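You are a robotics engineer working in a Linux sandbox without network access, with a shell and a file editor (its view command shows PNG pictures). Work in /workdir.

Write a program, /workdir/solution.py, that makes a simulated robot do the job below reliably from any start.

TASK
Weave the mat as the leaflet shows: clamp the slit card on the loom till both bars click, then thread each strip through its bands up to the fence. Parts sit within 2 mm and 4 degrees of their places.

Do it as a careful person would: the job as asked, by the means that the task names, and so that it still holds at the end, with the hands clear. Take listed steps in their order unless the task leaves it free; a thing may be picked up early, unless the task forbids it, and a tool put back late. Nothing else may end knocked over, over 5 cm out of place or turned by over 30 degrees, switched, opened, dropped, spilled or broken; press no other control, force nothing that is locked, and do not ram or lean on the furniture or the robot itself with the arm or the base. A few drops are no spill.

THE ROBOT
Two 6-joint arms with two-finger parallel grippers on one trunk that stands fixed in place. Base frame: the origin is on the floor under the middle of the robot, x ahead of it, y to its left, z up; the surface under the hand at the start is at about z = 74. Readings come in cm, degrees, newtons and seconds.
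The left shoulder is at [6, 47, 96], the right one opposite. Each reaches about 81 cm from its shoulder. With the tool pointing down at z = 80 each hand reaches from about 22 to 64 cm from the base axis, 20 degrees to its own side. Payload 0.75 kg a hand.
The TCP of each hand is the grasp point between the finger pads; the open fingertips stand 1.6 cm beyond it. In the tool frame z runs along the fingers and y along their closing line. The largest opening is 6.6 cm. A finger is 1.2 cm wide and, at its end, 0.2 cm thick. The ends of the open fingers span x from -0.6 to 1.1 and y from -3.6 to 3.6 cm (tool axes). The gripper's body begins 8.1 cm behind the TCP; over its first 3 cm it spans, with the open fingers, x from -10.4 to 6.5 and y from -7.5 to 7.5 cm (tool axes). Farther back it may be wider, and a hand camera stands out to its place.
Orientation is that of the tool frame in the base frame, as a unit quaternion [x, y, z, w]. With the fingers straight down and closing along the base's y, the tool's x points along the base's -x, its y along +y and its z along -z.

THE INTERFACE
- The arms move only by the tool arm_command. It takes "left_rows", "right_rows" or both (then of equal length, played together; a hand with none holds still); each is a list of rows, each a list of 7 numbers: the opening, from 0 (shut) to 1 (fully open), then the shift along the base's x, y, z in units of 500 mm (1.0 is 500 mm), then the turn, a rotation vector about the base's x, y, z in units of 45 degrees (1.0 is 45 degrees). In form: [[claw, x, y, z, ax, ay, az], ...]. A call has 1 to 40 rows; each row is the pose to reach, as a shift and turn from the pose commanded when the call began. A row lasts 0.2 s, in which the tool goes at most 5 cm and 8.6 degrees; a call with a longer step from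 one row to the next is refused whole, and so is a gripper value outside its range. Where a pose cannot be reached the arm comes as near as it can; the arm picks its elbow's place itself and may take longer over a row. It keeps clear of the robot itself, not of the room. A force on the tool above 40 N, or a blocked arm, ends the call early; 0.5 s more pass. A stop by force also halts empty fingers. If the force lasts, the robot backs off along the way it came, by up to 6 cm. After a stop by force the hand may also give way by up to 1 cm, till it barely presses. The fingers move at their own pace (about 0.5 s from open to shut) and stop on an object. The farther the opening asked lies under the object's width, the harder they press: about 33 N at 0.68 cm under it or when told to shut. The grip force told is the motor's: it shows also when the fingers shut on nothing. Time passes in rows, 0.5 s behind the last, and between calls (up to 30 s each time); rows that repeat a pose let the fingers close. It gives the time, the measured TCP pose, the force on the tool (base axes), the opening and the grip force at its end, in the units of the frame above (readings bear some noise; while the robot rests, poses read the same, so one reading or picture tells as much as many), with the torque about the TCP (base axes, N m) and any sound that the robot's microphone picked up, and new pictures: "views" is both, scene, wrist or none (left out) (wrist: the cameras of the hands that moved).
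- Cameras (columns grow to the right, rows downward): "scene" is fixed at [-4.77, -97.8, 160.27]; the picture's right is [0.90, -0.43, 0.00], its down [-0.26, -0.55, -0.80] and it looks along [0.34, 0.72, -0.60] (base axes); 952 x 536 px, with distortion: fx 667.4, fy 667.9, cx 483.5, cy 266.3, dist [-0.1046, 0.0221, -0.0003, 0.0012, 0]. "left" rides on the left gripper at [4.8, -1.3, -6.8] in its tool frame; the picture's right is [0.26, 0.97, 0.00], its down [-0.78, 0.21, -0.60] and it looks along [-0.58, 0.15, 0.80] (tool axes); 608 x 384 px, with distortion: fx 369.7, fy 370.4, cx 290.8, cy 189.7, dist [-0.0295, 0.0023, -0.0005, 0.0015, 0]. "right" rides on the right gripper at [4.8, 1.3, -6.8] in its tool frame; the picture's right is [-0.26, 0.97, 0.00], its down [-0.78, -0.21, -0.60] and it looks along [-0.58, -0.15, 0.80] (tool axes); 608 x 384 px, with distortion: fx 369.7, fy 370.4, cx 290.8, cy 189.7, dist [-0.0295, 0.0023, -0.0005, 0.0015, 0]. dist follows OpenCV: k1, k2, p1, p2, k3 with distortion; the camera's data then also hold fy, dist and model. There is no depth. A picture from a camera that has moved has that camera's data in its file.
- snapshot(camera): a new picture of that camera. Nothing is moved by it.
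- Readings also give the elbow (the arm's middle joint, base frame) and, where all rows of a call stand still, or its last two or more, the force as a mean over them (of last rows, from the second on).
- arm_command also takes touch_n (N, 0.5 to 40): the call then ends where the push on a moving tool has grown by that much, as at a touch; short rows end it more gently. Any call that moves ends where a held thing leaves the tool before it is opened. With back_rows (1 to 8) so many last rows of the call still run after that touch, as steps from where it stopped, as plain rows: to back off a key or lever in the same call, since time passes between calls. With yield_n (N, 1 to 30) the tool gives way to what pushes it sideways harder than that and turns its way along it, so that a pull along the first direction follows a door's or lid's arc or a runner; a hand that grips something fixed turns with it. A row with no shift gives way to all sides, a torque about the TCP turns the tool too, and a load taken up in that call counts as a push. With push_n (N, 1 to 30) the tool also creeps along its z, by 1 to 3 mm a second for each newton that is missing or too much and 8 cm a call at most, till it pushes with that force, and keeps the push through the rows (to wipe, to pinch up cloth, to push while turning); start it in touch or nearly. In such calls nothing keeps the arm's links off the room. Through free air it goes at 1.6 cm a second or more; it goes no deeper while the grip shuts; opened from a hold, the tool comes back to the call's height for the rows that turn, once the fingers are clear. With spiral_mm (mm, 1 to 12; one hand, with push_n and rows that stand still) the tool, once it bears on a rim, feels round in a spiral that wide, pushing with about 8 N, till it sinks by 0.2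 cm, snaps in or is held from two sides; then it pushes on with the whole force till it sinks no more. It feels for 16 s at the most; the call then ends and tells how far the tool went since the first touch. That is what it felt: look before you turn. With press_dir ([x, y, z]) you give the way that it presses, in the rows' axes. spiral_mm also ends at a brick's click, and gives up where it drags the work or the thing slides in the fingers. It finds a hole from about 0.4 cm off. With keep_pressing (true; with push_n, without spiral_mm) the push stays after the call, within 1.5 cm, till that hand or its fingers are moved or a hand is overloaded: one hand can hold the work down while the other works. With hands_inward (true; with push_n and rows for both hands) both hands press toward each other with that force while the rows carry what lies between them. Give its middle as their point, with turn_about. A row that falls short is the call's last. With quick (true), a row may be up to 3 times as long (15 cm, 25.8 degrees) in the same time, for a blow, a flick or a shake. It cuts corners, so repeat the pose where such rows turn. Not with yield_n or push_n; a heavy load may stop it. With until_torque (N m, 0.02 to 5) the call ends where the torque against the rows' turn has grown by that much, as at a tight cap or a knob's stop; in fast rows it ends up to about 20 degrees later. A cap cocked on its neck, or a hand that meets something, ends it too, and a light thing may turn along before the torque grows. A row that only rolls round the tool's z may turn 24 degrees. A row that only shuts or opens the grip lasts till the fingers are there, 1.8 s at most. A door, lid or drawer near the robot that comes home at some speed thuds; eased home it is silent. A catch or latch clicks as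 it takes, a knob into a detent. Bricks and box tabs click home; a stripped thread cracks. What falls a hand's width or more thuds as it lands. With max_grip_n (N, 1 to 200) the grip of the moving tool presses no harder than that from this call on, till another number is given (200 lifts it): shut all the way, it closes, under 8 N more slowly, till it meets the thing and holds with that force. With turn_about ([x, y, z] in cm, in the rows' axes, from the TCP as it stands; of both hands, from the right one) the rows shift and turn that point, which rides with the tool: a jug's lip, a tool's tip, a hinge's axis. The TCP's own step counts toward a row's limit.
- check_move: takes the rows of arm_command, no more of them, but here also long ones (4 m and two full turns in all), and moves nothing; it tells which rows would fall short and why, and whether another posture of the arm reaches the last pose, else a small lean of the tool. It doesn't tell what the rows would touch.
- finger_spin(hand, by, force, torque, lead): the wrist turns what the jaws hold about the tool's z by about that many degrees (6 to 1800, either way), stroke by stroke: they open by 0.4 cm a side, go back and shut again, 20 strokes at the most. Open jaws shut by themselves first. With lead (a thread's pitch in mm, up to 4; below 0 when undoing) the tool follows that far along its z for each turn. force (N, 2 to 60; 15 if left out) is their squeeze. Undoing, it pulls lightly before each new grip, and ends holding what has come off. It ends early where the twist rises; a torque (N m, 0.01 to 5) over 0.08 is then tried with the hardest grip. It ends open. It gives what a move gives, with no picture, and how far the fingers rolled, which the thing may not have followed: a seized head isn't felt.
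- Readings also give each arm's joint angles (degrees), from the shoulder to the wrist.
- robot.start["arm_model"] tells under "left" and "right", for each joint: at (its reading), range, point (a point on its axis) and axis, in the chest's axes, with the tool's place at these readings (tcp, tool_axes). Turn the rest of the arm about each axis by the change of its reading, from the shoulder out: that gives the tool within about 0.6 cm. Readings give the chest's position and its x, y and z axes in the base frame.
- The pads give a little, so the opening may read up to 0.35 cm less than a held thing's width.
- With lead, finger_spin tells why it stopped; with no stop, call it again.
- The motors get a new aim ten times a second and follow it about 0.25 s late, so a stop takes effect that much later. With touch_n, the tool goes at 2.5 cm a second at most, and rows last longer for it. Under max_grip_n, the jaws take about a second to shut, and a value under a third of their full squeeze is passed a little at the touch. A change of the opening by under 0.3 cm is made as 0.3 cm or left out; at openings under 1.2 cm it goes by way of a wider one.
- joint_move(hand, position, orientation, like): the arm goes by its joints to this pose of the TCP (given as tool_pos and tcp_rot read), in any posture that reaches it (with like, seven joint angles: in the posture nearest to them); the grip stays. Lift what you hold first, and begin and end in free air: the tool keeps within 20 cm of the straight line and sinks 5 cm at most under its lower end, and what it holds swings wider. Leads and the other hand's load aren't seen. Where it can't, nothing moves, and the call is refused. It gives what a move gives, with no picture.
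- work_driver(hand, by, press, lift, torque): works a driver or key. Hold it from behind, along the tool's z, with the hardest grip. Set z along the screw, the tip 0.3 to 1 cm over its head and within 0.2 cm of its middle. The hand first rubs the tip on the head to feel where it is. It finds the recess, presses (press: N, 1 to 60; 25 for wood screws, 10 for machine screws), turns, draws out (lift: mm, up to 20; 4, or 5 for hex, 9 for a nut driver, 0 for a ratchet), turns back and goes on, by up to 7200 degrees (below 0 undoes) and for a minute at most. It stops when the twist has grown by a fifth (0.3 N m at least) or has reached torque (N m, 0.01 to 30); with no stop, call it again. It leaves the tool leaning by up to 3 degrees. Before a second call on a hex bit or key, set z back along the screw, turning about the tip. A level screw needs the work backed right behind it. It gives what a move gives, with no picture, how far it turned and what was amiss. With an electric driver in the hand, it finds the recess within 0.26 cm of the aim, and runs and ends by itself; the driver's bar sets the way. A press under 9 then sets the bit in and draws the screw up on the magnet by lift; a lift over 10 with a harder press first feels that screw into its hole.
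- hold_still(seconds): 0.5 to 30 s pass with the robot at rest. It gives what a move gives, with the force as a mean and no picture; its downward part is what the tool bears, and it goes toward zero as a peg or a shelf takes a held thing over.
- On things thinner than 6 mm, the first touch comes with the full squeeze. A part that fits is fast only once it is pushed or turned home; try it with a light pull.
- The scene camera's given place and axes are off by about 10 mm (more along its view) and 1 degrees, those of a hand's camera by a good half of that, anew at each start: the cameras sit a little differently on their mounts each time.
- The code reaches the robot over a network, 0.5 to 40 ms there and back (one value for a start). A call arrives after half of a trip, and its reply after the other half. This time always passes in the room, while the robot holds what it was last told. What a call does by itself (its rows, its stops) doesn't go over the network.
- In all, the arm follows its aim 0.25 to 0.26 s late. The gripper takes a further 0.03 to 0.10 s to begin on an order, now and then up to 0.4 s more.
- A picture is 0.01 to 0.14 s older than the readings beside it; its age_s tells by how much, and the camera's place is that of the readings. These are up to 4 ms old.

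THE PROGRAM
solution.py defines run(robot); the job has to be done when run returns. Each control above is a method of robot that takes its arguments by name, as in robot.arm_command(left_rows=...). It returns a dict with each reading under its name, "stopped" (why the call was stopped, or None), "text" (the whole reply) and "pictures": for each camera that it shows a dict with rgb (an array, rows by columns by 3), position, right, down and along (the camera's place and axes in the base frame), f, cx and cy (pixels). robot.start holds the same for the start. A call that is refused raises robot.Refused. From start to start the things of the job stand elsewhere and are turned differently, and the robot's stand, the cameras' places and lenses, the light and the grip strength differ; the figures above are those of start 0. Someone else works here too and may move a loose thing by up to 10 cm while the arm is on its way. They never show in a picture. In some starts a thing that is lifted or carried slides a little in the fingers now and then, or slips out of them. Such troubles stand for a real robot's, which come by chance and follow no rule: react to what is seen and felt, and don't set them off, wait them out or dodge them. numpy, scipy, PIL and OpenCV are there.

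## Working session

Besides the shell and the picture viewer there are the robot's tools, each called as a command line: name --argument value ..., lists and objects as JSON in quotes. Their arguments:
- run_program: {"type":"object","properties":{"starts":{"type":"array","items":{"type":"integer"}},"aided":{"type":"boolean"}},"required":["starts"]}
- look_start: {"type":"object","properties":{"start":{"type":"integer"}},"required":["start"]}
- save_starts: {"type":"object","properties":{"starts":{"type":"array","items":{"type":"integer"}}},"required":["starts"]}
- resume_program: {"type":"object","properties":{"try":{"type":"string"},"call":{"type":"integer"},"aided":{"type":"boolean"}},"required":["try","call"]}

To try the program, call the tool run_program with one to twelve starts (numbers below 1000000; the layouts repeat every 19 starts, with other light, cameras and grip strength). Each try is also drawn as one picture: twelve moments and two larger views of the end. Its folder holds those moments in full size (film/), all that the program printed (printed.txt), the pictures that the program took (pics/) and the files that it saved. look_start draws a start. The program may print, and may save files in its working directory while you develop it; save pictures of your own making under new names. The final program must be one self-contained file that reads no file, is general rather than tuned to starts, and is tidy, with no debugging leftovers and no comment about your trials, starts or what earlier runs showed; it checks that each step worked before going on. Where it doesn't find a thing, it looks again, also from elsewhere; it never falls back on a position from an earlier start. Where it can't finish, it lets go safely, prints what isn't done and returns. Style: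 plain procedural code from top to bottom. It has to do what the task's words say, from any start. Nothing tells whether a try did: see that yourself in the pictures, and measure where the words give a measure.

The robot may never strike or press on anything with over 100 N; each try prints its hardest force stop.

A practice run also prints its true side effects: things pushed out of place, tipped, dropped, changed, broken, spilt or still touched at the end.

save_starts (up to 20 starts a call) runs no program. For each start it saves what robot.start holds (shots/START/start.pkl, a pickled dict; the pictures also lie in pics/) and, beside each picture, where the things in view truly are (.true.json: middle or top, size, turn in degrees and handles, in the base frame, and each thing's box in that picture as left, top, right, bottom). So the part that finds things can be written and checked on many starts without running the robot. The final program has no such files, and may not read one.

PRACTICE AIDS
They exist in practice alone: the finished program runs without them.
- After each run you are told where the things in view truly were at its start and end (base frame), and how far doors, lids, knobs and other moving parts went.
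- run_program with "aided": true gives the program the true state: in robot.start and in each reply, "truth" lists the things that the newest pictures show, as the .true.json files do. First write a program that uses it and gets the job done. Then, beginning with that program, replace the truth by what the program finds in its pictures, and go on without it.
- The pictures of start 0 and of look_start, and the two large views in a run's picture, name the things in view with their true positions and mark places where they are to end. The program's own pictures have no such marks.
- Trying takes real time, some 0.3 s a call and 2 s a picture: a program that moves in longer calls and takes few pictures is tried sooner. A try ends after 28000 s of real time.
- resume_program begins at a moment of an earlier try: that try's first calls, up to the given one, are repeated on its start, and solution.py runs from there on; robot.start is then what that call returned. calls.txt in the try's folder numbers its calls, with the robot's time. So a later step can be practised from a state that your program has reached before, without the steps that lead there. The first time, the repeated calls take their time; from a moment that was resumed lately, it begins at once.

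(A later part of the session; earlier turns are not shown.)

View /workdir/my/a.png

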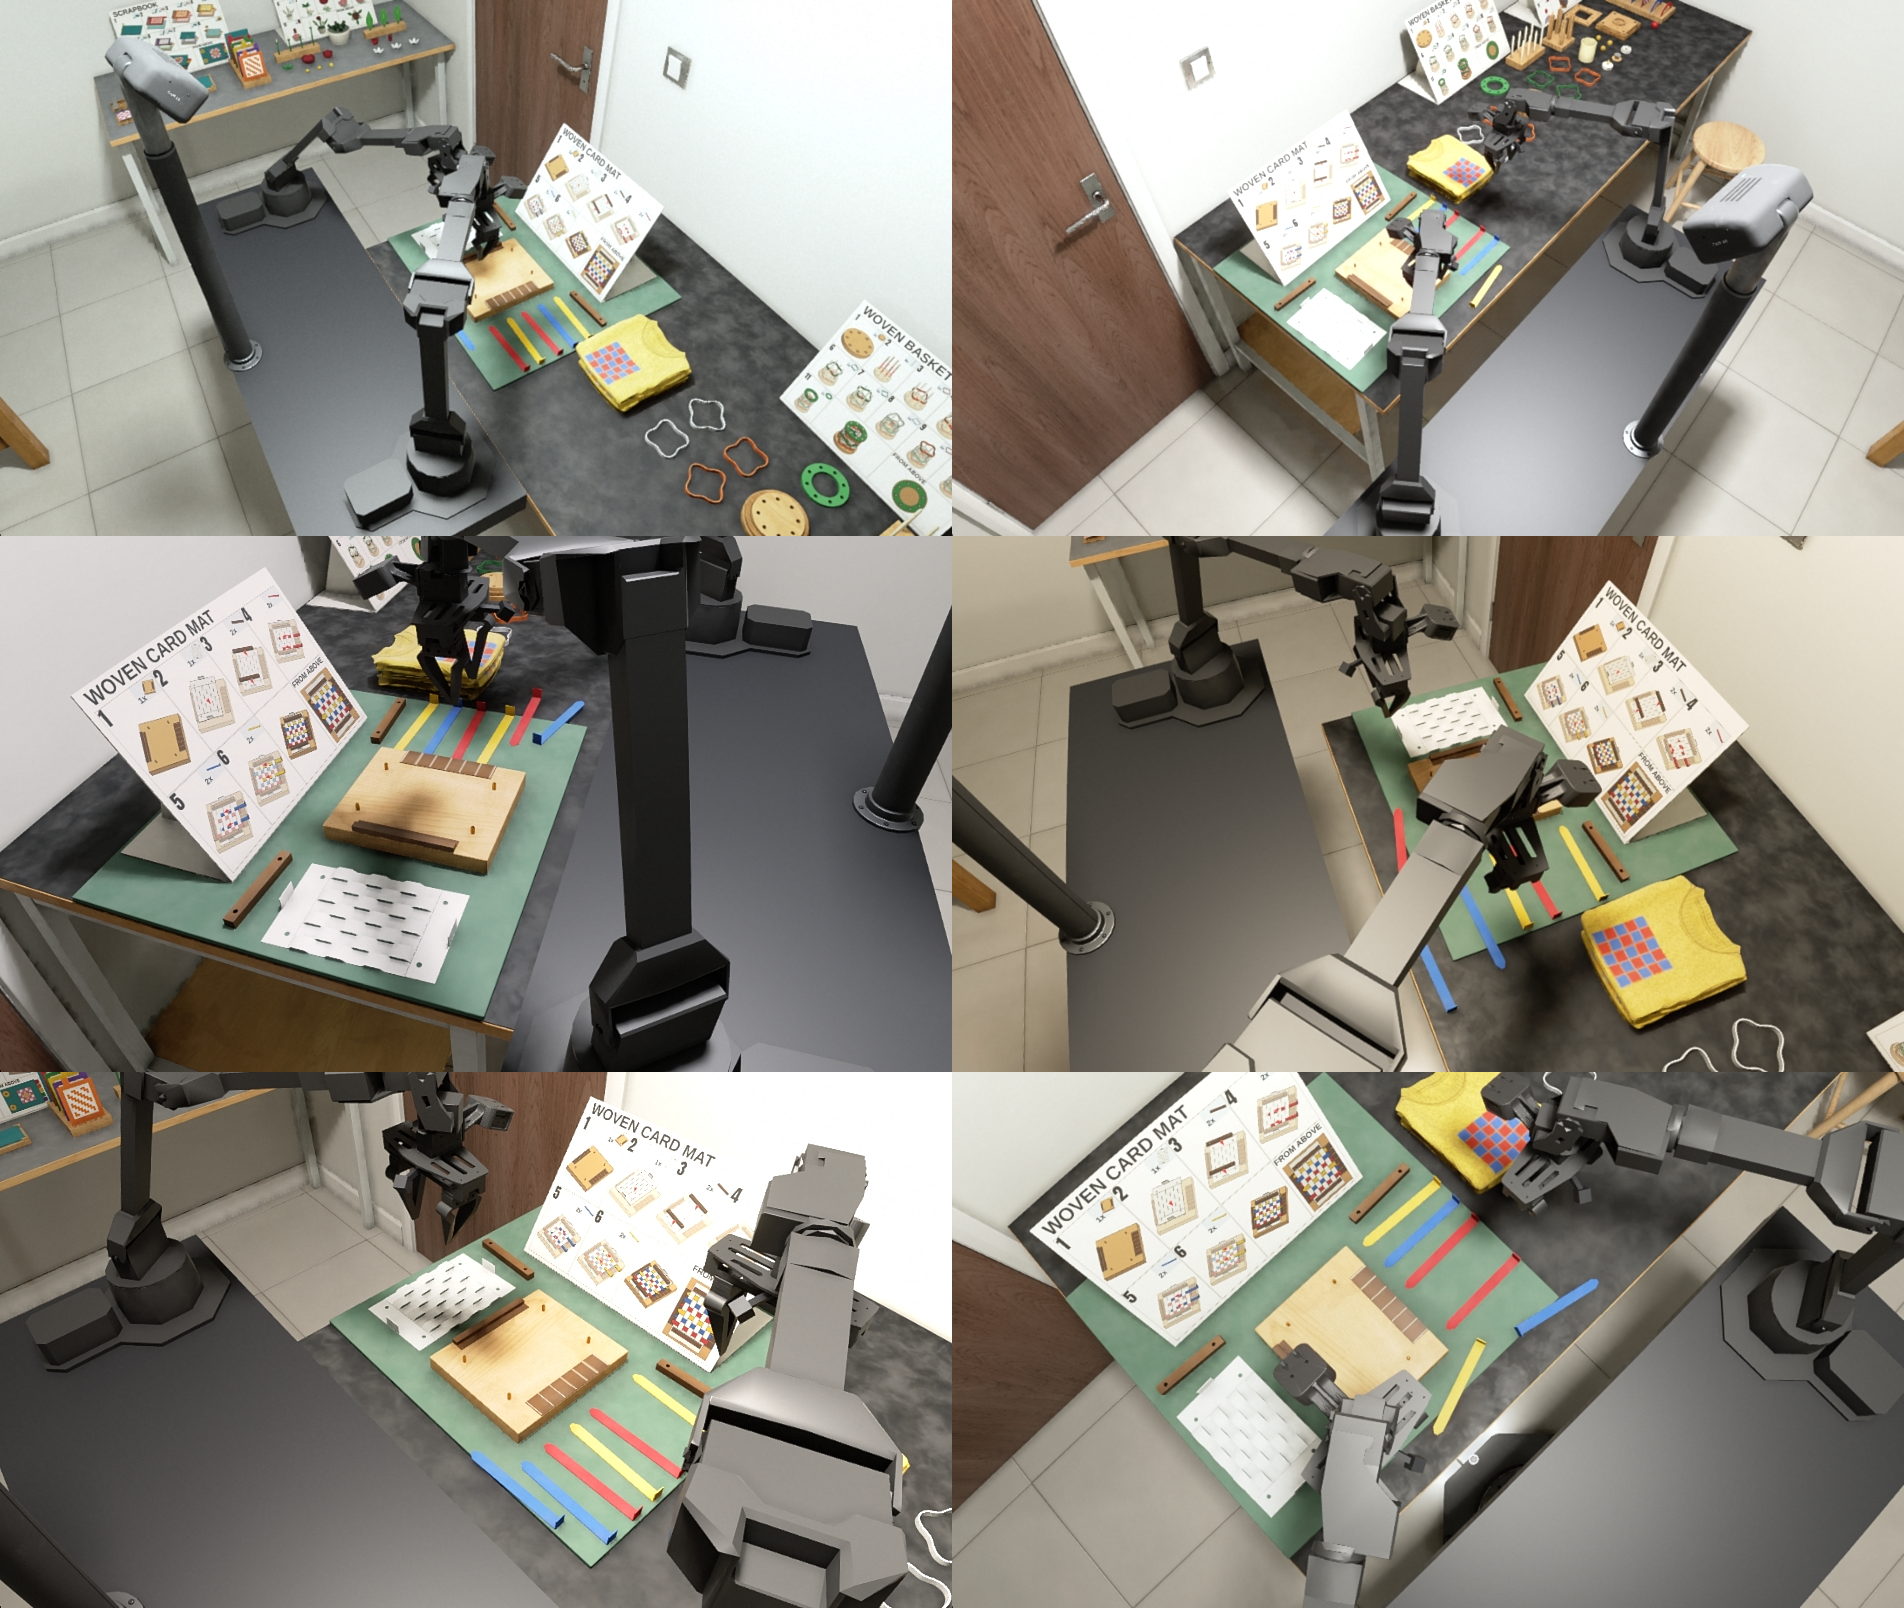

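```bash
cd /workdir; cat > m2.py <<'E'
import pickle,cv2,numpy as np
st=pickle.load(open(f'shots/3/start.pkl','rb'))
im=st['pictures']['scene']['rgb'][:,:,::-1]
cv2.imwrite('my/a.png',cv2.resize(im[20:360,60:380],None,fx=4,fy=4,interpolation=cv2.INTER_CUBIC))
cv2.imwrite('my/b.png',cv2.resize(im[140:460,210:600],None,fx=4,fy=4,interpolation=cv2.INTER_CUBIC))
E
python3 m2.py
```

```text
(no output)
```

View /workdir/my/a.png

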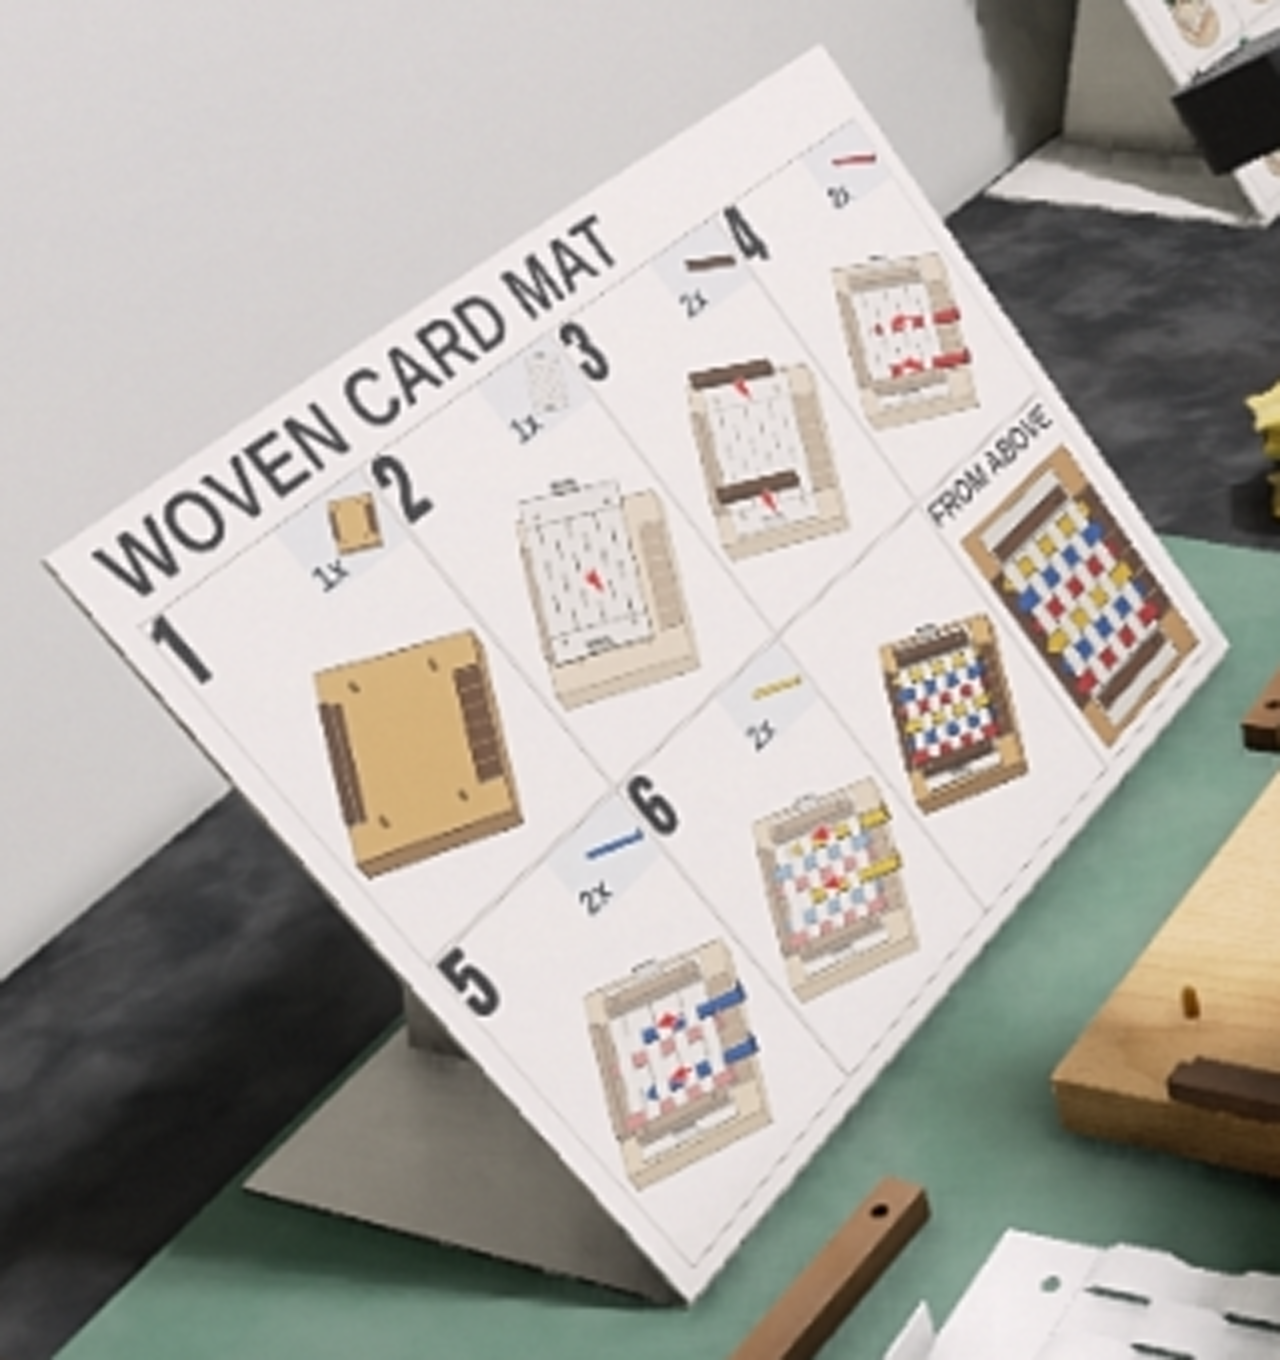

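View /workdir/my/b.png

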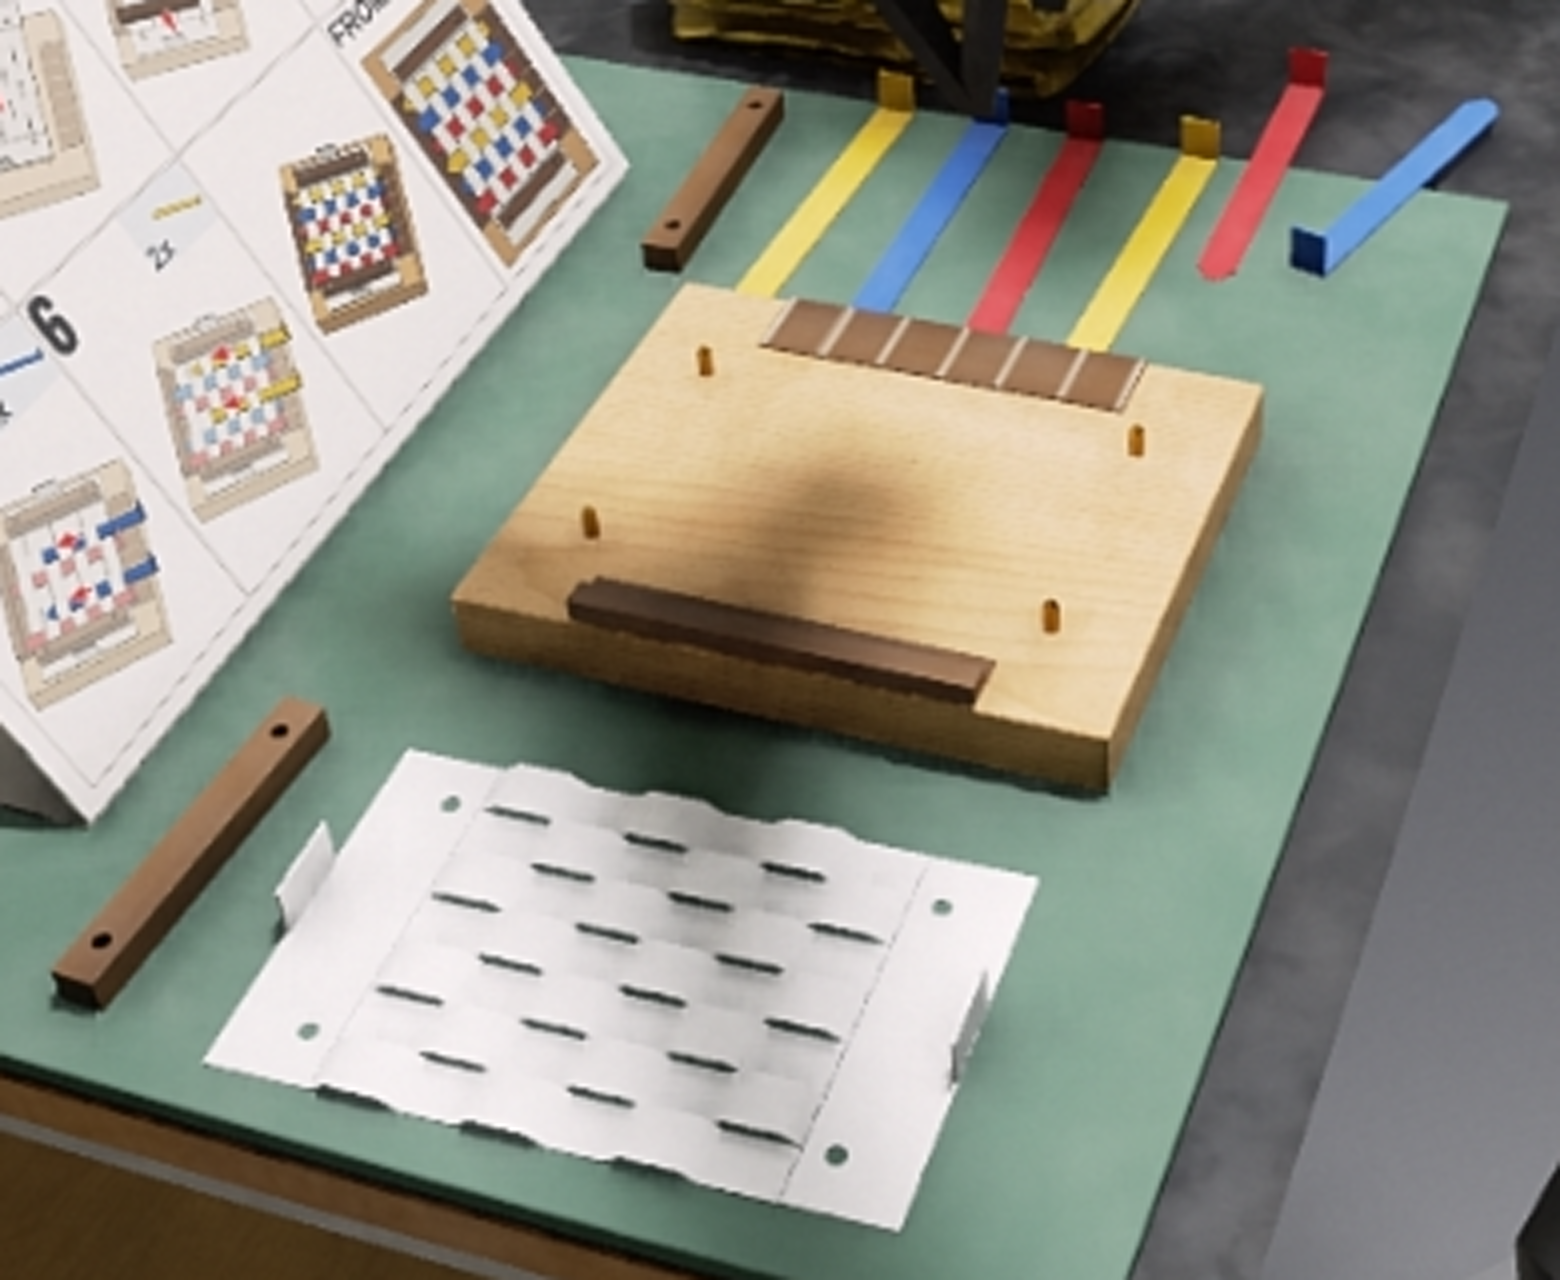

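```bash
cd /workdir; mkdir -p dev; cat > dev/base0.py <<'E'
import pickle, time
import numpy as np, cv2
from scipy.spatial.transform import Rotation as Rot

LOG=[]
S={}
SH={'left':np.array([6,47,96.]),'right':np.array([6,-47,96.])}
def unit(v):
    v=np.asarray(v,float); return v/np.linalg.norm(v)
def begin(robot):
    S['robot']=robot; S['last']=robot.start
    S['claw']={h:min(1,robot.start[h+'_finger_gap']/6.59) for h in SH}
    for h in SH:
        if robot.start[h+'_finger_force']>5: S['claw'][h]=0
    LOG.append(('start',None,robot.start))
def pose(h,r=None):
    r=r or S['last']
    return np.array(r[h+'_tool_pos'],float),Rot.from_quat(r[h+'_tcp_rot']).as_matrix()
def call(tag,**kw):
    r=S['robot'].arm_command(**kw); S['last']=r; LOG.append((tag,kw,r))
    if r['stopped']: print(tag,'STOPPED',r['stopped'])
    return r
def rows_for(dp,rv,claw,step=3.,astep=7.,hold=0):
    n=int(max(1,np.ceil(np.linalg.norm(dp)/step),np.ceil(np.degrees(np.linalg.norm(rv))/astep)))
    rows=[[float(claw)]+list(np.asarray(dp,float)*k/n/50)+list(np.degrees(rv)*k/n/45) for k in range(1,n+1)]
    return rows+[rows[-1]]*hold
def rel(h,dp=(0,0,0),rv=(0,0,0),claw=None,tag='rel',step=3.,astep=7.,hold=0,**kw):
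    if claw is not None: S['claw'][h]=claw
    return call(tag,**{h+'_rows':rows_for(np.array(dp,float),np.array(rv,float),S['claw'][h],step,astep,hold)},**kw)
def goto(h,p,R,claw=None,tag='goto',n=1,**kw):
    for i in range(n):
        p0,R0=pose(h)
        r=rel(h,np.array(p)-p0,Rot.from_matrix(R@R0.T).as_rotvec(),claw,tag,**kw)
        p1,R1=pose(h)
        print(tag,h,'err',np.round(p1-p,2),np.round(np.degrees(Rot.from_matrix(R1@R.T).as_rotvec()),2),'F',r[h+'_contact_force'],'q',r[h+'_joint angles'])
    return r
def down(yaw=0,tilt=0,toward=0):
    R=Rot.from_euler('z',yaw,degrees=True).as_matrix()@np.diag([-1.,1,-1])
    a=np.radians(toward)
    return Rot.from_rotvec(np.radians(tilt)*np.array([np.sin(a),-np.cos(a),0])).as_matrix()@R
def snap(c,tag='snap'):
    r=S['robot'].snapshot(camera=c); LOG.append((tag,dict(camera=c,last={k:v for k,v in S['last'].items() if k!='pictures'}),r)); return r
def finish():
    pickle.dump(LOG,open('log.pkl','wb'))
CAMP={'left':np.array([4.8,-1.3,-6.8]),'right':np.array([4.8,1.3,-6.8])}
CAMA={'left':unit([-.58,.15,.8]),'right':unit([-.58,-.15,.8])}
CAMD={'left':unit([-.78,.21,-.6]),'right':unit([-.78,-.21,-.6])}
def look(h,target,dist,R,up=0.15,claw=None,tag='look'):
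    p=np.array(target,float)-R@(CAMP[h]+dist*unit(CAMA[h]-up*CAMD[h]))
    print('look from',np.round(p,1),'wrist',np.round(np.linalg.norm(p-20*R[:,2]-SH[h]),1))
    goto(h,p,R,claw,tag)
    return snap(h,tag)
E
cat > dev/e1.py <<'E'
def run(robot):
    begin(robot)
    print(robot.start.get('truth'))
    try:
        goto('right',[35,-35,100],down())
        r=look('left',[45.5,3.1,78],28,down(0))
        print(r['text']); print({k:v for k,v in r.items() if k not in('pictures','text')})
        print(S['last']['text']); print(S['last'].keys())
        look('left',[45.5,3.1,78],28,down(0),claw=0)
        look('left',[45.5,3.1,78],25,down(-45),claw=1)
        look('left',[45.5,3.1,78],25,down(-90))
        look('left',[45.5,-3.1,78],16,down(-90,15,-90))
        look('left',[45.5,3.1,78],25,down(-135,20,-45))
        look('left',[45.5,24.6,75],25,down(-135))
        look('left',[45.5,24.6,75],22,down(-90))
        look('left',[45.5,30,75],14,down(-90,25,-90),up=0.3)
        look('left',[45.5,24.6,75],22,down(-45))
        look('left',[45.5,24.6,75],22,down(0))
        look('left',[36,24.6,75],15,down(0,15,0),up=0.3)
        look('left',[45.5,24.6,75],22,down(45))
        look('left',[61,24.6,75],17,down(0))
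        look('left',[74,14,88],24,down(0,20,0))
        goto('left',[35,30,100],down())
        look('right',[74,-7,88],24,down(0,20,0))
        look('right',[69,-12,81],15,down(0,20,0))
        look('right',[45.5,3.1,78],28,down(0))
        look('right',[45.5,3.1,78],25,down(45))
        look('right',[45.5,3.1,78],25,down(90))
        look('right',[45.5,10,78],16,down(90,20,90),up=0.25)
        look('right',[40,-5,78],15,down(45,20,45),up=0.3)
        look('right',[38,10,78],15,down(45,20,45),up=0.3)
        look('right',[45.5,-17.6,75],25,down(45))
        look('right',[45.5,-17.6,75],22,down(90))
        look('right',[45.5,-17.6,75],22,down(0))
        look('right',[41.5,-12,75],16,down(0))
        look('right',[41.5,-24,75],16,down(0))
    finally:
        finish()
E
cat dev/base0.py dev/e1.py > solution.py
```

```text
(no output)
```

run_program --starts '[7]' --aided true

```text
start 7: the program ran to its end; ended at 57 s after 58 calls; force stops 0; side effects: none; picture: runs/002_start7/film.png
truly, at the start (base frame, cm): slit card middle [45.5, 24.6, 75.9], turned -88.0 degrees; red card strip middle [46.4, -17.6, 75.9], turned -88.0 degrees; blue card strip middle [32.0, -17.6, 75.9], turned -90.0 degrees; yellow card strip middle [56.0, -17.6, 75.9], turned -92.0 degrees; red card strip middle [36.8, -17.6, 75.9], turned -88.0 degrees; blue card strip middle [28.3, -11.6, 75.9], turned -87.0 degrees; yellow card strip middle [41.6, -17.6, 75.9], turned -92.0 degrees; clamp bar middle [61.0, 24.6, 75.6], turned -93.0 degrees; clamp bar middle [61.0, -17.4, 75.6], turned -87.0 degrees; weaving loom middle [45.5, 3.1, 76.9], turned -90.0 degrees; yellow painting t-shirt middle [58.2, -37.5, 79.2], its own corners (two of the hem, then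 the upper outer ends) [[69.2, -35.0, 79.5], [68.9, -42.5, 78.9], [61.0, -44.2, 79.1], [61.2, -31.2, 79.2]], the middle of its top edge [69.3, -37.3, 79.1], 28% lying open; folded yellow t-shirt middle [59.0, -38.4, 77.1], turned -89.0 degrees; folded yellow t-shirt middle [60.0, -38.0, 75.0], turned -91.0 degrees; weaving board middle [56.5, 3.6, 74.4], turned -90.0 degrees; white wavy ring middle [54.0, -56.8, 74.5], turned -38.0 degrees
truly, at the end (base frame, cm): slit card middle [45.5, 24.6, 75.9], turned -88.0 degrees; red card strip middle [46.4, -17.6, 75.9], turned -88.0 degrees; blue card strip middle [32.0, -17.6, 75.9], turned -90.0 degrees; yellow card strip middle [56.0, -17.6, 75.9], turned -92.0 degrees; red card strip middle [36.8, -17.6, 75.9], turned -88.0 degrees; blue card strip middle [28.3, -11.6, 75.9], turned -87.0 degrees; yellow card strip middle [41.6, -17.6, 75.9], turned -92.0 degrees; clamp bar middle [61.0, 24.6, 75.6], turned -93.0 degrees; clamp bar middle [61.0, -17.4, 75.6], turned -87.0 degrees; yellow painting t-shirt middle [58.2, -37.5, 79.2], its own corners (two of the hem, then the upper outer ends) [[69.2, -35.0, 79.5], [68.9, -42.5, 78.9], [61.0, -44.2, 79.1], [61.2, -31.2, 79.2]], the middle of its top edge [69.3, -37.3, 79.1], 28% lying open; folded yellow t-shirt middle [59.0, -38.4, 77.1], turned -89.0 degrees; folded yellow t-shirt middle [60.0, -38.0, 75.0], turned -91.0 degrees; weaving loom middle [45.5, 3.1, 76.9], turned -90.0 degrees; weaving board middle [56.5, 3.6, 74.4], turned -90.0 degrees; white wavy ring middle [54.0, -56.8, 74.5], turned -38.0 degrees; white wavy ring middle [66.0, -56.7, 74.5], turned -83.0 degrees
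1.2, 63.6, 81.9]
look from [58.  23.9 83.2] wrist 57.3
look left err [-0.08 -0.27 -0.19] [-0.11  1.49  1.26] F [-12.4, 3.8, 0.5] q [24.0, 54.7, 0.0, 45.9, 0.8, 80.7, 25.0]
look from [63.3 12.5 99.3] wrist 65.0
look left err [-2.64  6.31 -9.34] [-0.13 11.85  0.09] F [-6.8, 4.1, 0.7] q [28.6, 63.2, 0.0, 16.2, -3.8, 93.4, 28.2]
goto left err [ 0.79 -0.29  0.43] [-0.23 -0.57  0.23] F [5.3, -2.7, 0.7] q [30.2, -2.2, 0.0, 103.3, -0.1, 78.3, 30.3]
look from [63.3 -5.5 99.3] wrist 69.0
look right err [-7.27 -7.83 -0.5 ] [-0.39  5.75 -0.42] F [-4.0, -2.8, -0.5] q [36.9, 55.3, 0.0, 15.2, -9.0, 98.2, 35.0]
look from [ 64.8 -11.5  86.3] wrist 63.6
look right err [-7.25 -1.14 10.43] [0.54 3.45 0.21] F [-1.2, 0.1, 1.9] q [36.6, 58.7, 0.0, 13.1, -9.3, 94.5, 34.6]
look from [37.4  5.1 95.9] wrist 64.0
look right err [ 14.28 -13.07  -1.14] [ -0.92 -10.67   0.46] F [-1.1, -1.5, -2.8] q [43.1, 57.0, 0.0, 19.5, -8.0, 96.2, 41.3]
look from [39.6 -0.5 93.2] wrist 59.9
look right err [ 0.04 -0.01  1.03] [ 1.06  0.44 -0.95] F [-7.0, -9.8, -2.7] q [53.8, 53.7, 0.0, 26.3, 1.0, 99.6, 9.9]
look from [43.9 -3.6 93.2] wrist 60.1
look right err [-0.18  0.18  0.15] [0.24 1.54 0.  ] F [-6.5, -7.3, -0.7] q [48.7, 58.2, 0.0, 19.1, 1.3, 103.5, -41.1]
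look from [45.3  6.1 85.1] wrist 61.2
look right err [ 0.05 -2.42  1.55] [-3.74 -0.48 -0.08] F [-0.4, 0.5, 1.3] q [49.0, 68.4, 0.0, 13.4, 10.2, 85.6, -40.7]
look from [38.1 -6.9 84.8] wrist 45.2
look right err [-0.32 -0.28 -0.61] [-1.26  0.14  0.08] F [4.9, 5.7, -3.1] q [52.6, 28.3, 0.0, 95.1, -5.0, 38.0, 10.8]
look from [36.1  8.1 84.8] wrist 56.8
look right err [-0.06 -0.16  0.21] [ 0.03 -0.32  0.23] F [-6.0, -9.1, -0.6] q [63.3, 50.1, 0.0, 53.2, -7.5, 57.7, 21.0]
look from [ 39.6 -21.2  90.2] wrist 44.7
look right err [0.06 0.6  0.17] [ 0.68  0.16 -0.59] F [5.8, 3.1, -1.2] q [37.9, 18.8, 0.0, 95.0, 0.7, 66.0, -6.9]
look from [ 44.2 -22.9  87.6] wrist 46.6
look right err [-0.63 -0.07  0.46] [ 0.65  0.97 -0.16] F [-6.3, -2.8, 0.9] q [32.1, 24.2, 0.0, 91.4, 1.2, 65.0, -58.2]
look from [ 40.2 -16.3  87.6] wrist 47.4
look right err [ 0.38 -0.31 -0.04] [-1.95  0.46  0.8 ] F [-4.9, -5.5, 0.8] q [41.8, 27.8, 0.0, 86.4, -1.3, 67.6, 41.5]
look from [ 39.  -11.4  82.3] wrist 48.9
look right err [-0.08 -0.07  0.15] [-0.34  0.   -0.34] F [-5.2, -5.7, 1.2] q [47.3, 35.5, 0.0, 83.5, -0.3, 61.4, 47.7]
look from [ 39.  -23.4  82.3] wrist 41.0
look right err [ 0.2   0.33 -0.47] [-0.23  0.34 -0.34] F [4.4, 3.3, -2.8] q [35.7, 24.4, 0.0, 105.0, 0.1, 50.9, 35.9]
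```

```bash
cd /workdir; ls runs runs/002_start7 runs/002_start7/pics | head -60; cut -c1-900 runs/002_start7/printed.txt | head -80
```

```text
runs:
002_start7

runs/002_start7:
calls.txt
film
film.png
log.pkl
pics
printed.txt
solution.py

runs/002_start7/pics:
000_left.json
000_left.png
000_right.json
000_right.png
000_scene.json
000_scene.png
003_left.json
003_left.png
005_left.json
005_left.png
008_left.json
008_left.png
010_left.json
010_left.png
012_left.json
012_left.png
015_left.json
015_left.png
017_left.json
017_left.png
019_left.json
019_left.png
022_left.json
022_left.png
024_left.json
024_left.png
026_left.json
026_left.png
029_left.json
029_left.png
031_left.json
031_left.png
033_left.json
033_left.png
036_left.json
036_left.png
040_right.json
040_right.png
042_right.json
042_right.png
044_right.json
044_right.png
046_right.json
046_right.png
049_right.json
049_right.png
051_right.json
[{'name': 'slit card', 'centre': [45.5, 24.6, 75.9], 'size': [14.0, 22.4, 2.0], 'yaw': -88.0, 'tilt': 0, 'foot_top_z': [74.9, 76.9]}, {'name': 'red card strip', 'centre': [46.4, -17.6, 75.9], 'size': [16.4, 1.7, 2.0], 'yaw': -88.0, 'tilt': 0, 'foot_top_z': [74.9, 76.9]}, {'name': 'blue card strip', 'centre': [32.0, -17.6, 75.9], 'size': [16.4, 1.7, 2.0], 'yaw': -90.0, 'tilt': 0, 'foot_top_z': [74.9, 76.9]}, {'name': 'yellow card strip', 'centre': [56.0, -17.6, 75.9], 'size': [16.4, 1.7, 2.0], 'yaw': -92.0, 'tilt': 0, 'foot_top_z': [74.9, 76.9]}, {'name': 'red card strip', 'centre': [36.8, -17.6, 75.9], 'size': [16.4, 1.7, 2.0], 'yaw': -88.0, 'tilt': 0, 'foot_top_z': [74.9, 76.9]}, {'name': 'blue card strip', 'centre': [28.3, -11.6, 75.9], 'size': [16.4, 1.7, 2.0], 'yaw': -87.0, 'tilt': 0, 'foot_top_z': [74.9, 76.9]}, {'name': 'yellow card strip', 'centre': [41.6, -17.6, 75.9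], 'size': [1
goto right err [0.03 0.25 0.17] [-0.11  0.23  0.11] F [4.0, 3.1, 0.9] q [22.9, -6.9, 0.0, 109.2, 0.0, 78.0, 22.8]
look from [37.4  1.1 95.9] wrist 59.1
look left err [ 0.15  0.55 -0.01] [ 0.23  0.11 -0.11] F [-6.2, 11.3, -4.1] q [55.2, 45.3, 0.0, 39.1, 0.0, 95.9, 55.0]
taken
{'stopped': None, 'taken': '', 'truth': [{'name': 'slit card', 'centre': [45.5, 24.6, 75.9], 'size': [14.0, 22.4, 2.0], 'yaw': -88.0, 'tilt': 0, 'foot_top_z': [74.9, 76.9]}, {'name': 'red card strip', 'centre': [46.4, -17.6, 75.9], 'size': [16.4, 1.7, 2.0], 'yaw': -88.0, 'tilt': 0, 'foot_top_z': [74.9, 76.9]}, {'name': 'blue card strip', 'centre': [32.0, -17.6, 75.9], 'size': [16.4, 1.7, 2.0], 'yaw': -90.0, 'tilt': 0, 'foot_top_z': [74.9, 76.9]}, {'name': 'yellow card strip', 'centre': [56.0, -17.6, 75.9], 'size': [16.4, 1.7, 2.0], 'yaw': -92.0, 'tilt': 0, 'foot_top_z': [74.9, 76.9]}, {'name': 'red card strip', 'centre': [36.8, -17.6, 75.9], 'size': [16.4, 1.7, 2.0], 'yaw': -88.0, 'tilt': 0, 'foot_top_z': [74.9, 76.9]}, {'name': 'blue card strip', 'centre': [28.3, -11.6, 75.9], 'size': [16.4, 1.7, 2.0], 'yaw': -87.0, 'tilt': 0, 'foot_top_z': [74.9, 76.9]}, {'name': 'yellow card strip', '
time: 2.9
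left_tool_pos: [37.59, 1.66, 95.85]
left_tcp_rot: [0.001, 1.0, 0.002, -0.001]
left_contact_force: [-6.2, 11.3, -4.1]
left_wrist_torque: [-0.05, -0.06, -0.01]
left_finger_gap: 6.6
left_finger_force: 0.1
left_joint angles: [55.2, 45.3, 0.0, 39.1, 0.0, 95.9, 55.0]
left_elbow: [20.62, 26.09, 112.89]
right_tool_pos: [34.97, -34.76, 100.11]
right_tcp_rot: [-0.001, 1.0, -0.001, -0.002]
right_contact_force: [4.2, 2.9, 1.6]
right_wrist_torque: [0.0, 0.08, -0.06]
right_finger_gap: 6.6
right_finger_force: 0.0
right_joint angles: [22.9, -7.0, 0.0, 109.4, 0.0, 77.9, 22.8]
right_elbow: [8.09, -46.1, 126.51]
left joints allow a turn about the tool's z of: [230.0, -120.0]
chest position: [-0.02, 0.0, 95.99]
chest axes: [[1.0, 0.0, 0.0], [0.0, 1.0, 0.0], [0.0, 0.0, 1.0]]
dict_keys(['stopped', 'text', 'time', 'left_tool_pos', 'left_tcp_rot', 'left_contact_force', 'left_wrist_torque', 'left_finger_gap', 'left_finger_force', 'left_joint angles', 'left_elbow', 'right_tool_pos', 'right_tcp_rot', 'right_contact_force', 'right_wrist_torque', 'right_finger_gap', 'right_finger_force', 'right_joint angles', 'right_elbow', "left joints allow a turn about the tool's z of", 'chest position', 'chest axes', 'truth', 'pictures'])
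look from [37.4  1.1 95.9] wrist 59.1
look left err [-0.03 -0.09  0.03] [0.   0.11 0.11] F [-7.7, 11.9, -4.0] q [55.6, 46.9, 0.0, 36.0, 0.1, 97.2, 55.7]
look from [39.6  6.7 93.2] wrist 55.3
look left err [-0.37 -0.47 -1.07] [0.32 1.98 0.08] F [8.1, -9.7, 0.5] q [50.4, 38.6, 0.0, 58.3, 1.3, 84.6, 5.3]
look from [43.9  9.8 93.2] wrist 55.8
look left err [-0.26  0.15  0.26] [-0.81  1.94  0.16] F [-2.9, 1.8, -3.1] q [43.9, 38.2, 0.0, 56.5, 1.9, 86.2, -46.2]
look from [44.9  1.2 84.4] wrist 56.7
look left err [0.21 0.64 0.51] [-0.19 -0.5   0.56] F [-9.2, 8.4, 1.0] q [45.7, 49.0, 0.0, 54.6, 11.1, 65.5, -47.5]
look from [45.5 12.6 91.7] wrist 47.8
look left err [-0.05 -0.91 -0.56] [-0.32  1.65 -0.91] F [6.7, -6.8, -0.4] q [40.7, 25.6, 0.0, 84.6, 3.9, 51.0, -96.9]
look from [49.1 30.5 90.2] wrist 48.3
look left err [-0.08 -0.1   0.96] [-0.98 -0.03 -0.08] F [-6.7, 2.2, -1.2] q [20.8, 23.9, 0.0, 85.4, 0.9, 70.3, -114.7]
look from [44.2 29.9 87.6] wrist 43.4
look left err [ 0.25  0.48 -0.48] [ 1.54  0.41 -0.32] F [7.4, -2.7, -1.1] q [24.0, 20.7, 0.0, 99.1, -1.6, 61.2, -65.7]
look from [45.6 32.6 80.8] wrist 40.2
look left err [ 0.01 -0.35  1.08] [-0.34 -1.06  0.48] F [1.2, -0.6, 3.0] q [9.1, 24.9, 0.0, 108.8, 35.2, 46.4, -105.4]
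look from [40.8 27.4 87.6] wrist 41.6
look left err [-0.46  0.64 -1.18] [ 0.89  1.24 -0.03] F [-1.6, 0.2, -3.9] q [28.9, 17.5, 0.0, 105.8, -0.2, 58.2, -16.0]
look from [40.2 23.3 87.6] wrist 43.2
look left err [ 0.12 -0.01  0.73] [ 1.49 -0.8  -0.11] F [-4.6, 4.5, -0.6] q [35.4, 18.9, 0.0, 99.3, -1.9, 62.0, 36.2]
look from [33.9 24.6 82. ] wrist 32.3
look left err [ 0.39 -0.16 -0.1 ] [0.39 0.07 0.51] F [5.0, -3.0, -2.4] q [44.4, 13.4, 0.0, 125.5, -20.3, 32.4, 61.2]
look from [42.7 19.9 87.6] wrist 47.0
look left err [-0.56  0.01  0.01] [ 0.65 -0.97 -0.95] F [-5.0, 5.1, 0.5] q [37.3, 24.9, 0.0, 91.2, -1.2, 63.6, 81.9]
look from [58.  23.9 83.2] wrist 57.3
look left err [-0.08 -0.27 -0.19] [-0.11  1.49  1.26] F [-12.4, 3.8, 0.5] q [24.0, 54.7, 0.0, 45.9, 0.8, 80.7, 25.0]
look from [63.3 12.5 99.3] wrist 65.0
look left err [-2.64  6.31 -9.34] [-0.13 11.85  0.09] F [-6.8, 4.1, 0.7] q [28.6, 63.2, 0.0, 16.2, -3.8, 93.4, 28.2]
goto left err [ 0.79 -0.29  0.43] [-0.23 -0.57  0.23] F [5.3, -2.7, 0.7] q [30.2, -2.2, 0.0, 103.3, -0.1, 78.3, 30.3]
look from [63.3 -5.5 99.3] wrist 69.0
look right err [-7.27 -7.83 -0.5 ] [-0.39  5.75 -0.42] F [-4.0, -2.8, -0.5] q [36.9, 55.3, 0.0, 15.2, -9.0, 98.2, 35.0]
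look from [ 64.8 -11.5  86.3] wrist 63.6
look right err [-7.25 -1.14 10.43] [0.54 3.45 0.21] F [-1.2, 0.1, 1.9] q [36.6, 58.7, 0.0, 13.1, -9.3, 94.5, 34.6]
look from [37.4  5.1 95.9] wrist 64.0
look right err [ 14.28 -13.07  -1.14] [ -0.92 -10.67   0.46] F [-1.1, -1.5, -2.8] q [43.1, 57.0, 0.0, 19.5, -8.0, 96.2, 41.3]
look from [39.6 -0.5 93.2] wrist 59.9
look right err [ 0.04 -0.01  1.03] [ 1.06  0.44 -0.95] F [-7.0, -9.8, -2.7] q [53.8, 53.7, 0.0, 26.3, 1.0, 99.6, 9.9]
look from [43.9 -3.6 93.2] wrist 60.1
look right err [-0.18  0.18  0.15] [0.24 1.54 0.  ] F [-6.5, -7.3, -0.7] q [48.7, 58.2, 0.0, 19.1, 1.3, 103.5, -41.1]
look from [45.3  6.1 85.1] wrist 61.2
look right err [ 0.05 -2.42  1.55] [-3.74 -0.48 -0.08] F [-0.4, 0.5, 1.3] q [49.0, 68.4, 0.0, 13.4, 10.2, 85.6, -40.7]
look from [38.1 -6.9 84.8] wrist 45.2
look right err [-0.32 -0.28 -0.61] [-1.26  0.14  0.08] F [4.9, 5.7, -3.1] q [52.6, 28.3, 0.0, 95.1, -5.0, 38.0, 10.8]
look from [36.1  8.1 84.8] wrist 56.8
look right err [-0.06 -0.16  0.21] [ 0.03 -0.32  0.23] F [-6.0, -9.1, -0.6] q [63.3, 50.1, 0.0, 53.2, -7.5, 57.7, 21.0]
look from [ 39.6 -21.2  90.2] wrist 44.7
look right err [0.06 0.6  0.17] [ 0.68  0.16 -0.59] F [5.8, 3.1, -1.2] q [37.9, 18.8, 0.0, 95.0, 0.7, 66.0, -6.9]
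look from [ 44.2 -22.9  87.6] wrist 46.6
look right err [-0.63 -0.07  0.46] [ 0.65  0.97 -0.16] F [-6.3, -2.8, 0.9] q [32.1, 24.2, 0.0, 91.4, 1.2, 65.0, -58.2]
look from [ 40.2 -16.3  87.6] wrist 47.4
look right err [ 0.38 -0.31 -0.04] [-1.95  0.46  0.8 ] F [-4.9, -5.5, 0.8] q [41.8, 27.8, 0.0, 86.4, -1.3, 67.6, 41.5]
look from [ 39.  -11.4  82.3] wrist 48.9
look right err [-0.08 -0.07  0.15] [-0.34  0.   -0.34] F [-5.2, -5.7, 1.2] q [47.3, 35.5, 0.0, 83.5, -0.3, 61.4, 47.7]
```

View /workdir/runs/002_start7/film.png

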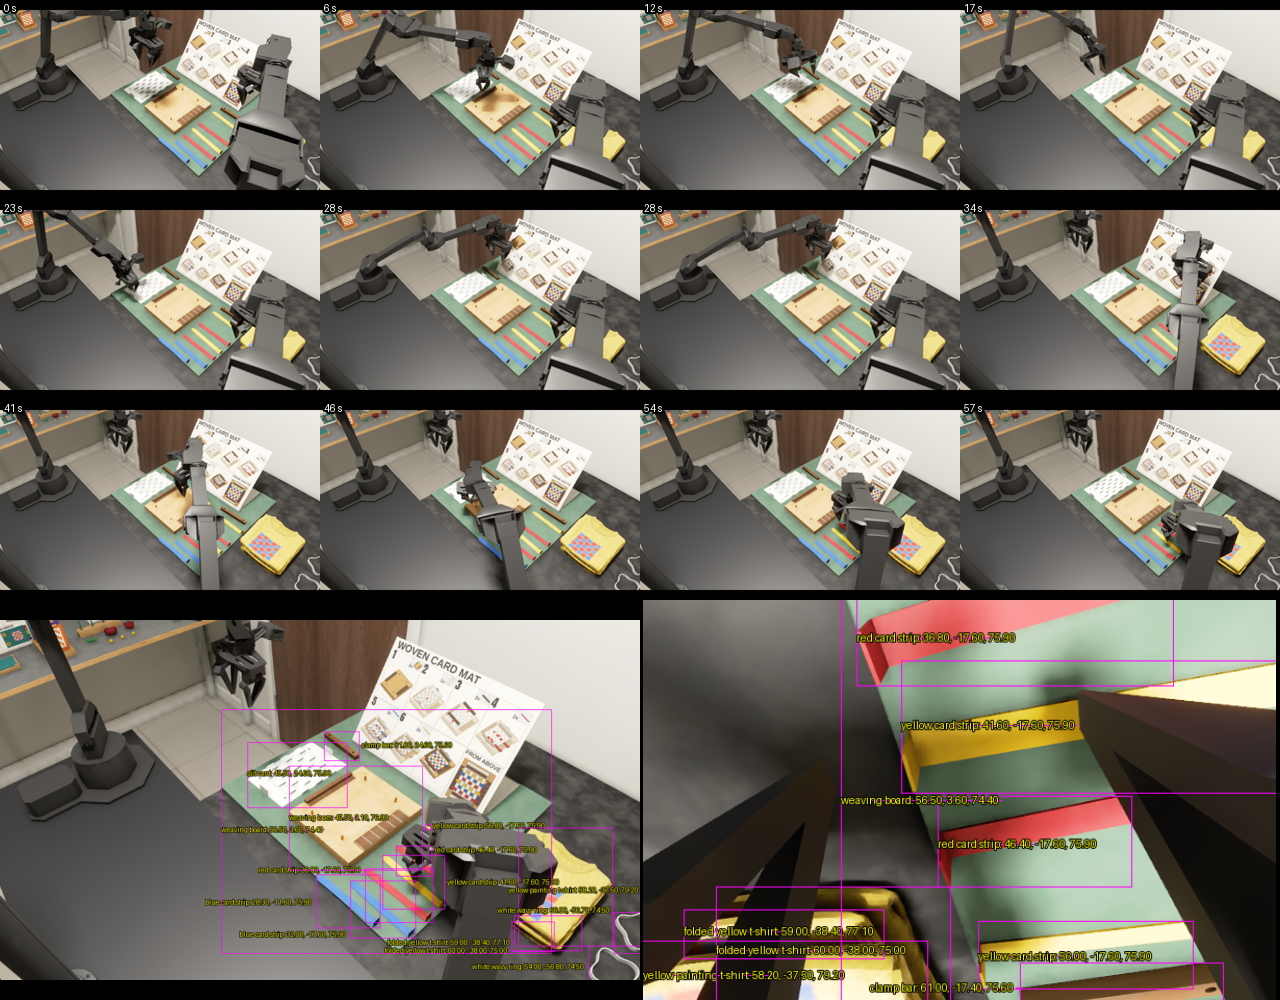

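```bash
cd /workdir; cat > mont.py <<'E'
import sys,cv2,numpy as np,glob,os
def mont(files,out,cols=3,scale=1.0):
    ims=[]
    for f in files:
        im=cv2.imread(f) if isinstance(f,str) else f[1].copy()
        name=os.path.basename(f)[:-4] if isinstance(f,str) else f[0]
        if ims: im=cv2.resize(im,ims[0].shape[1::-1],interpolation=cv2.INTER_AREA if scale<=1 else cv2.INTER_CUBIC)
        else: im=cv2.resize(im,None,fx=scale,fy=scale,interpolation=cv2.INTER_AREA if scale<=1 else cv2.INTER_CUBIC)
        cv2.putText(im,name,(4,im.shape[0]-6),0,0.5,(0,0,0),3);cv2.putText(im,name,(4,im.shape[0]-6),0,0.5,(0,255,255),1)
        ims.append(im)
    while len(ims)%cols: ims.append(np.zeros_like(ims[0]))
    cv2.imwrite(out,np.vstack([np.hstack(ims[i:i+cols]) for i in range(0,len(ims),cols)]))
if __name__=='__main__':
    mont(sys.argv[4:],sys.argv[1],int(sys.argv[2]),float(sys.argv[3]))
E
python3 mont.py my/a.png 3 1 $(ls runs/002_start7/pics/*left.png | tail -n +2); python3 mont.py my/b.png 3 1 $(ls runs/002_start7/pics/*right.png | tail -n +2)
```

```text
(no output)
```

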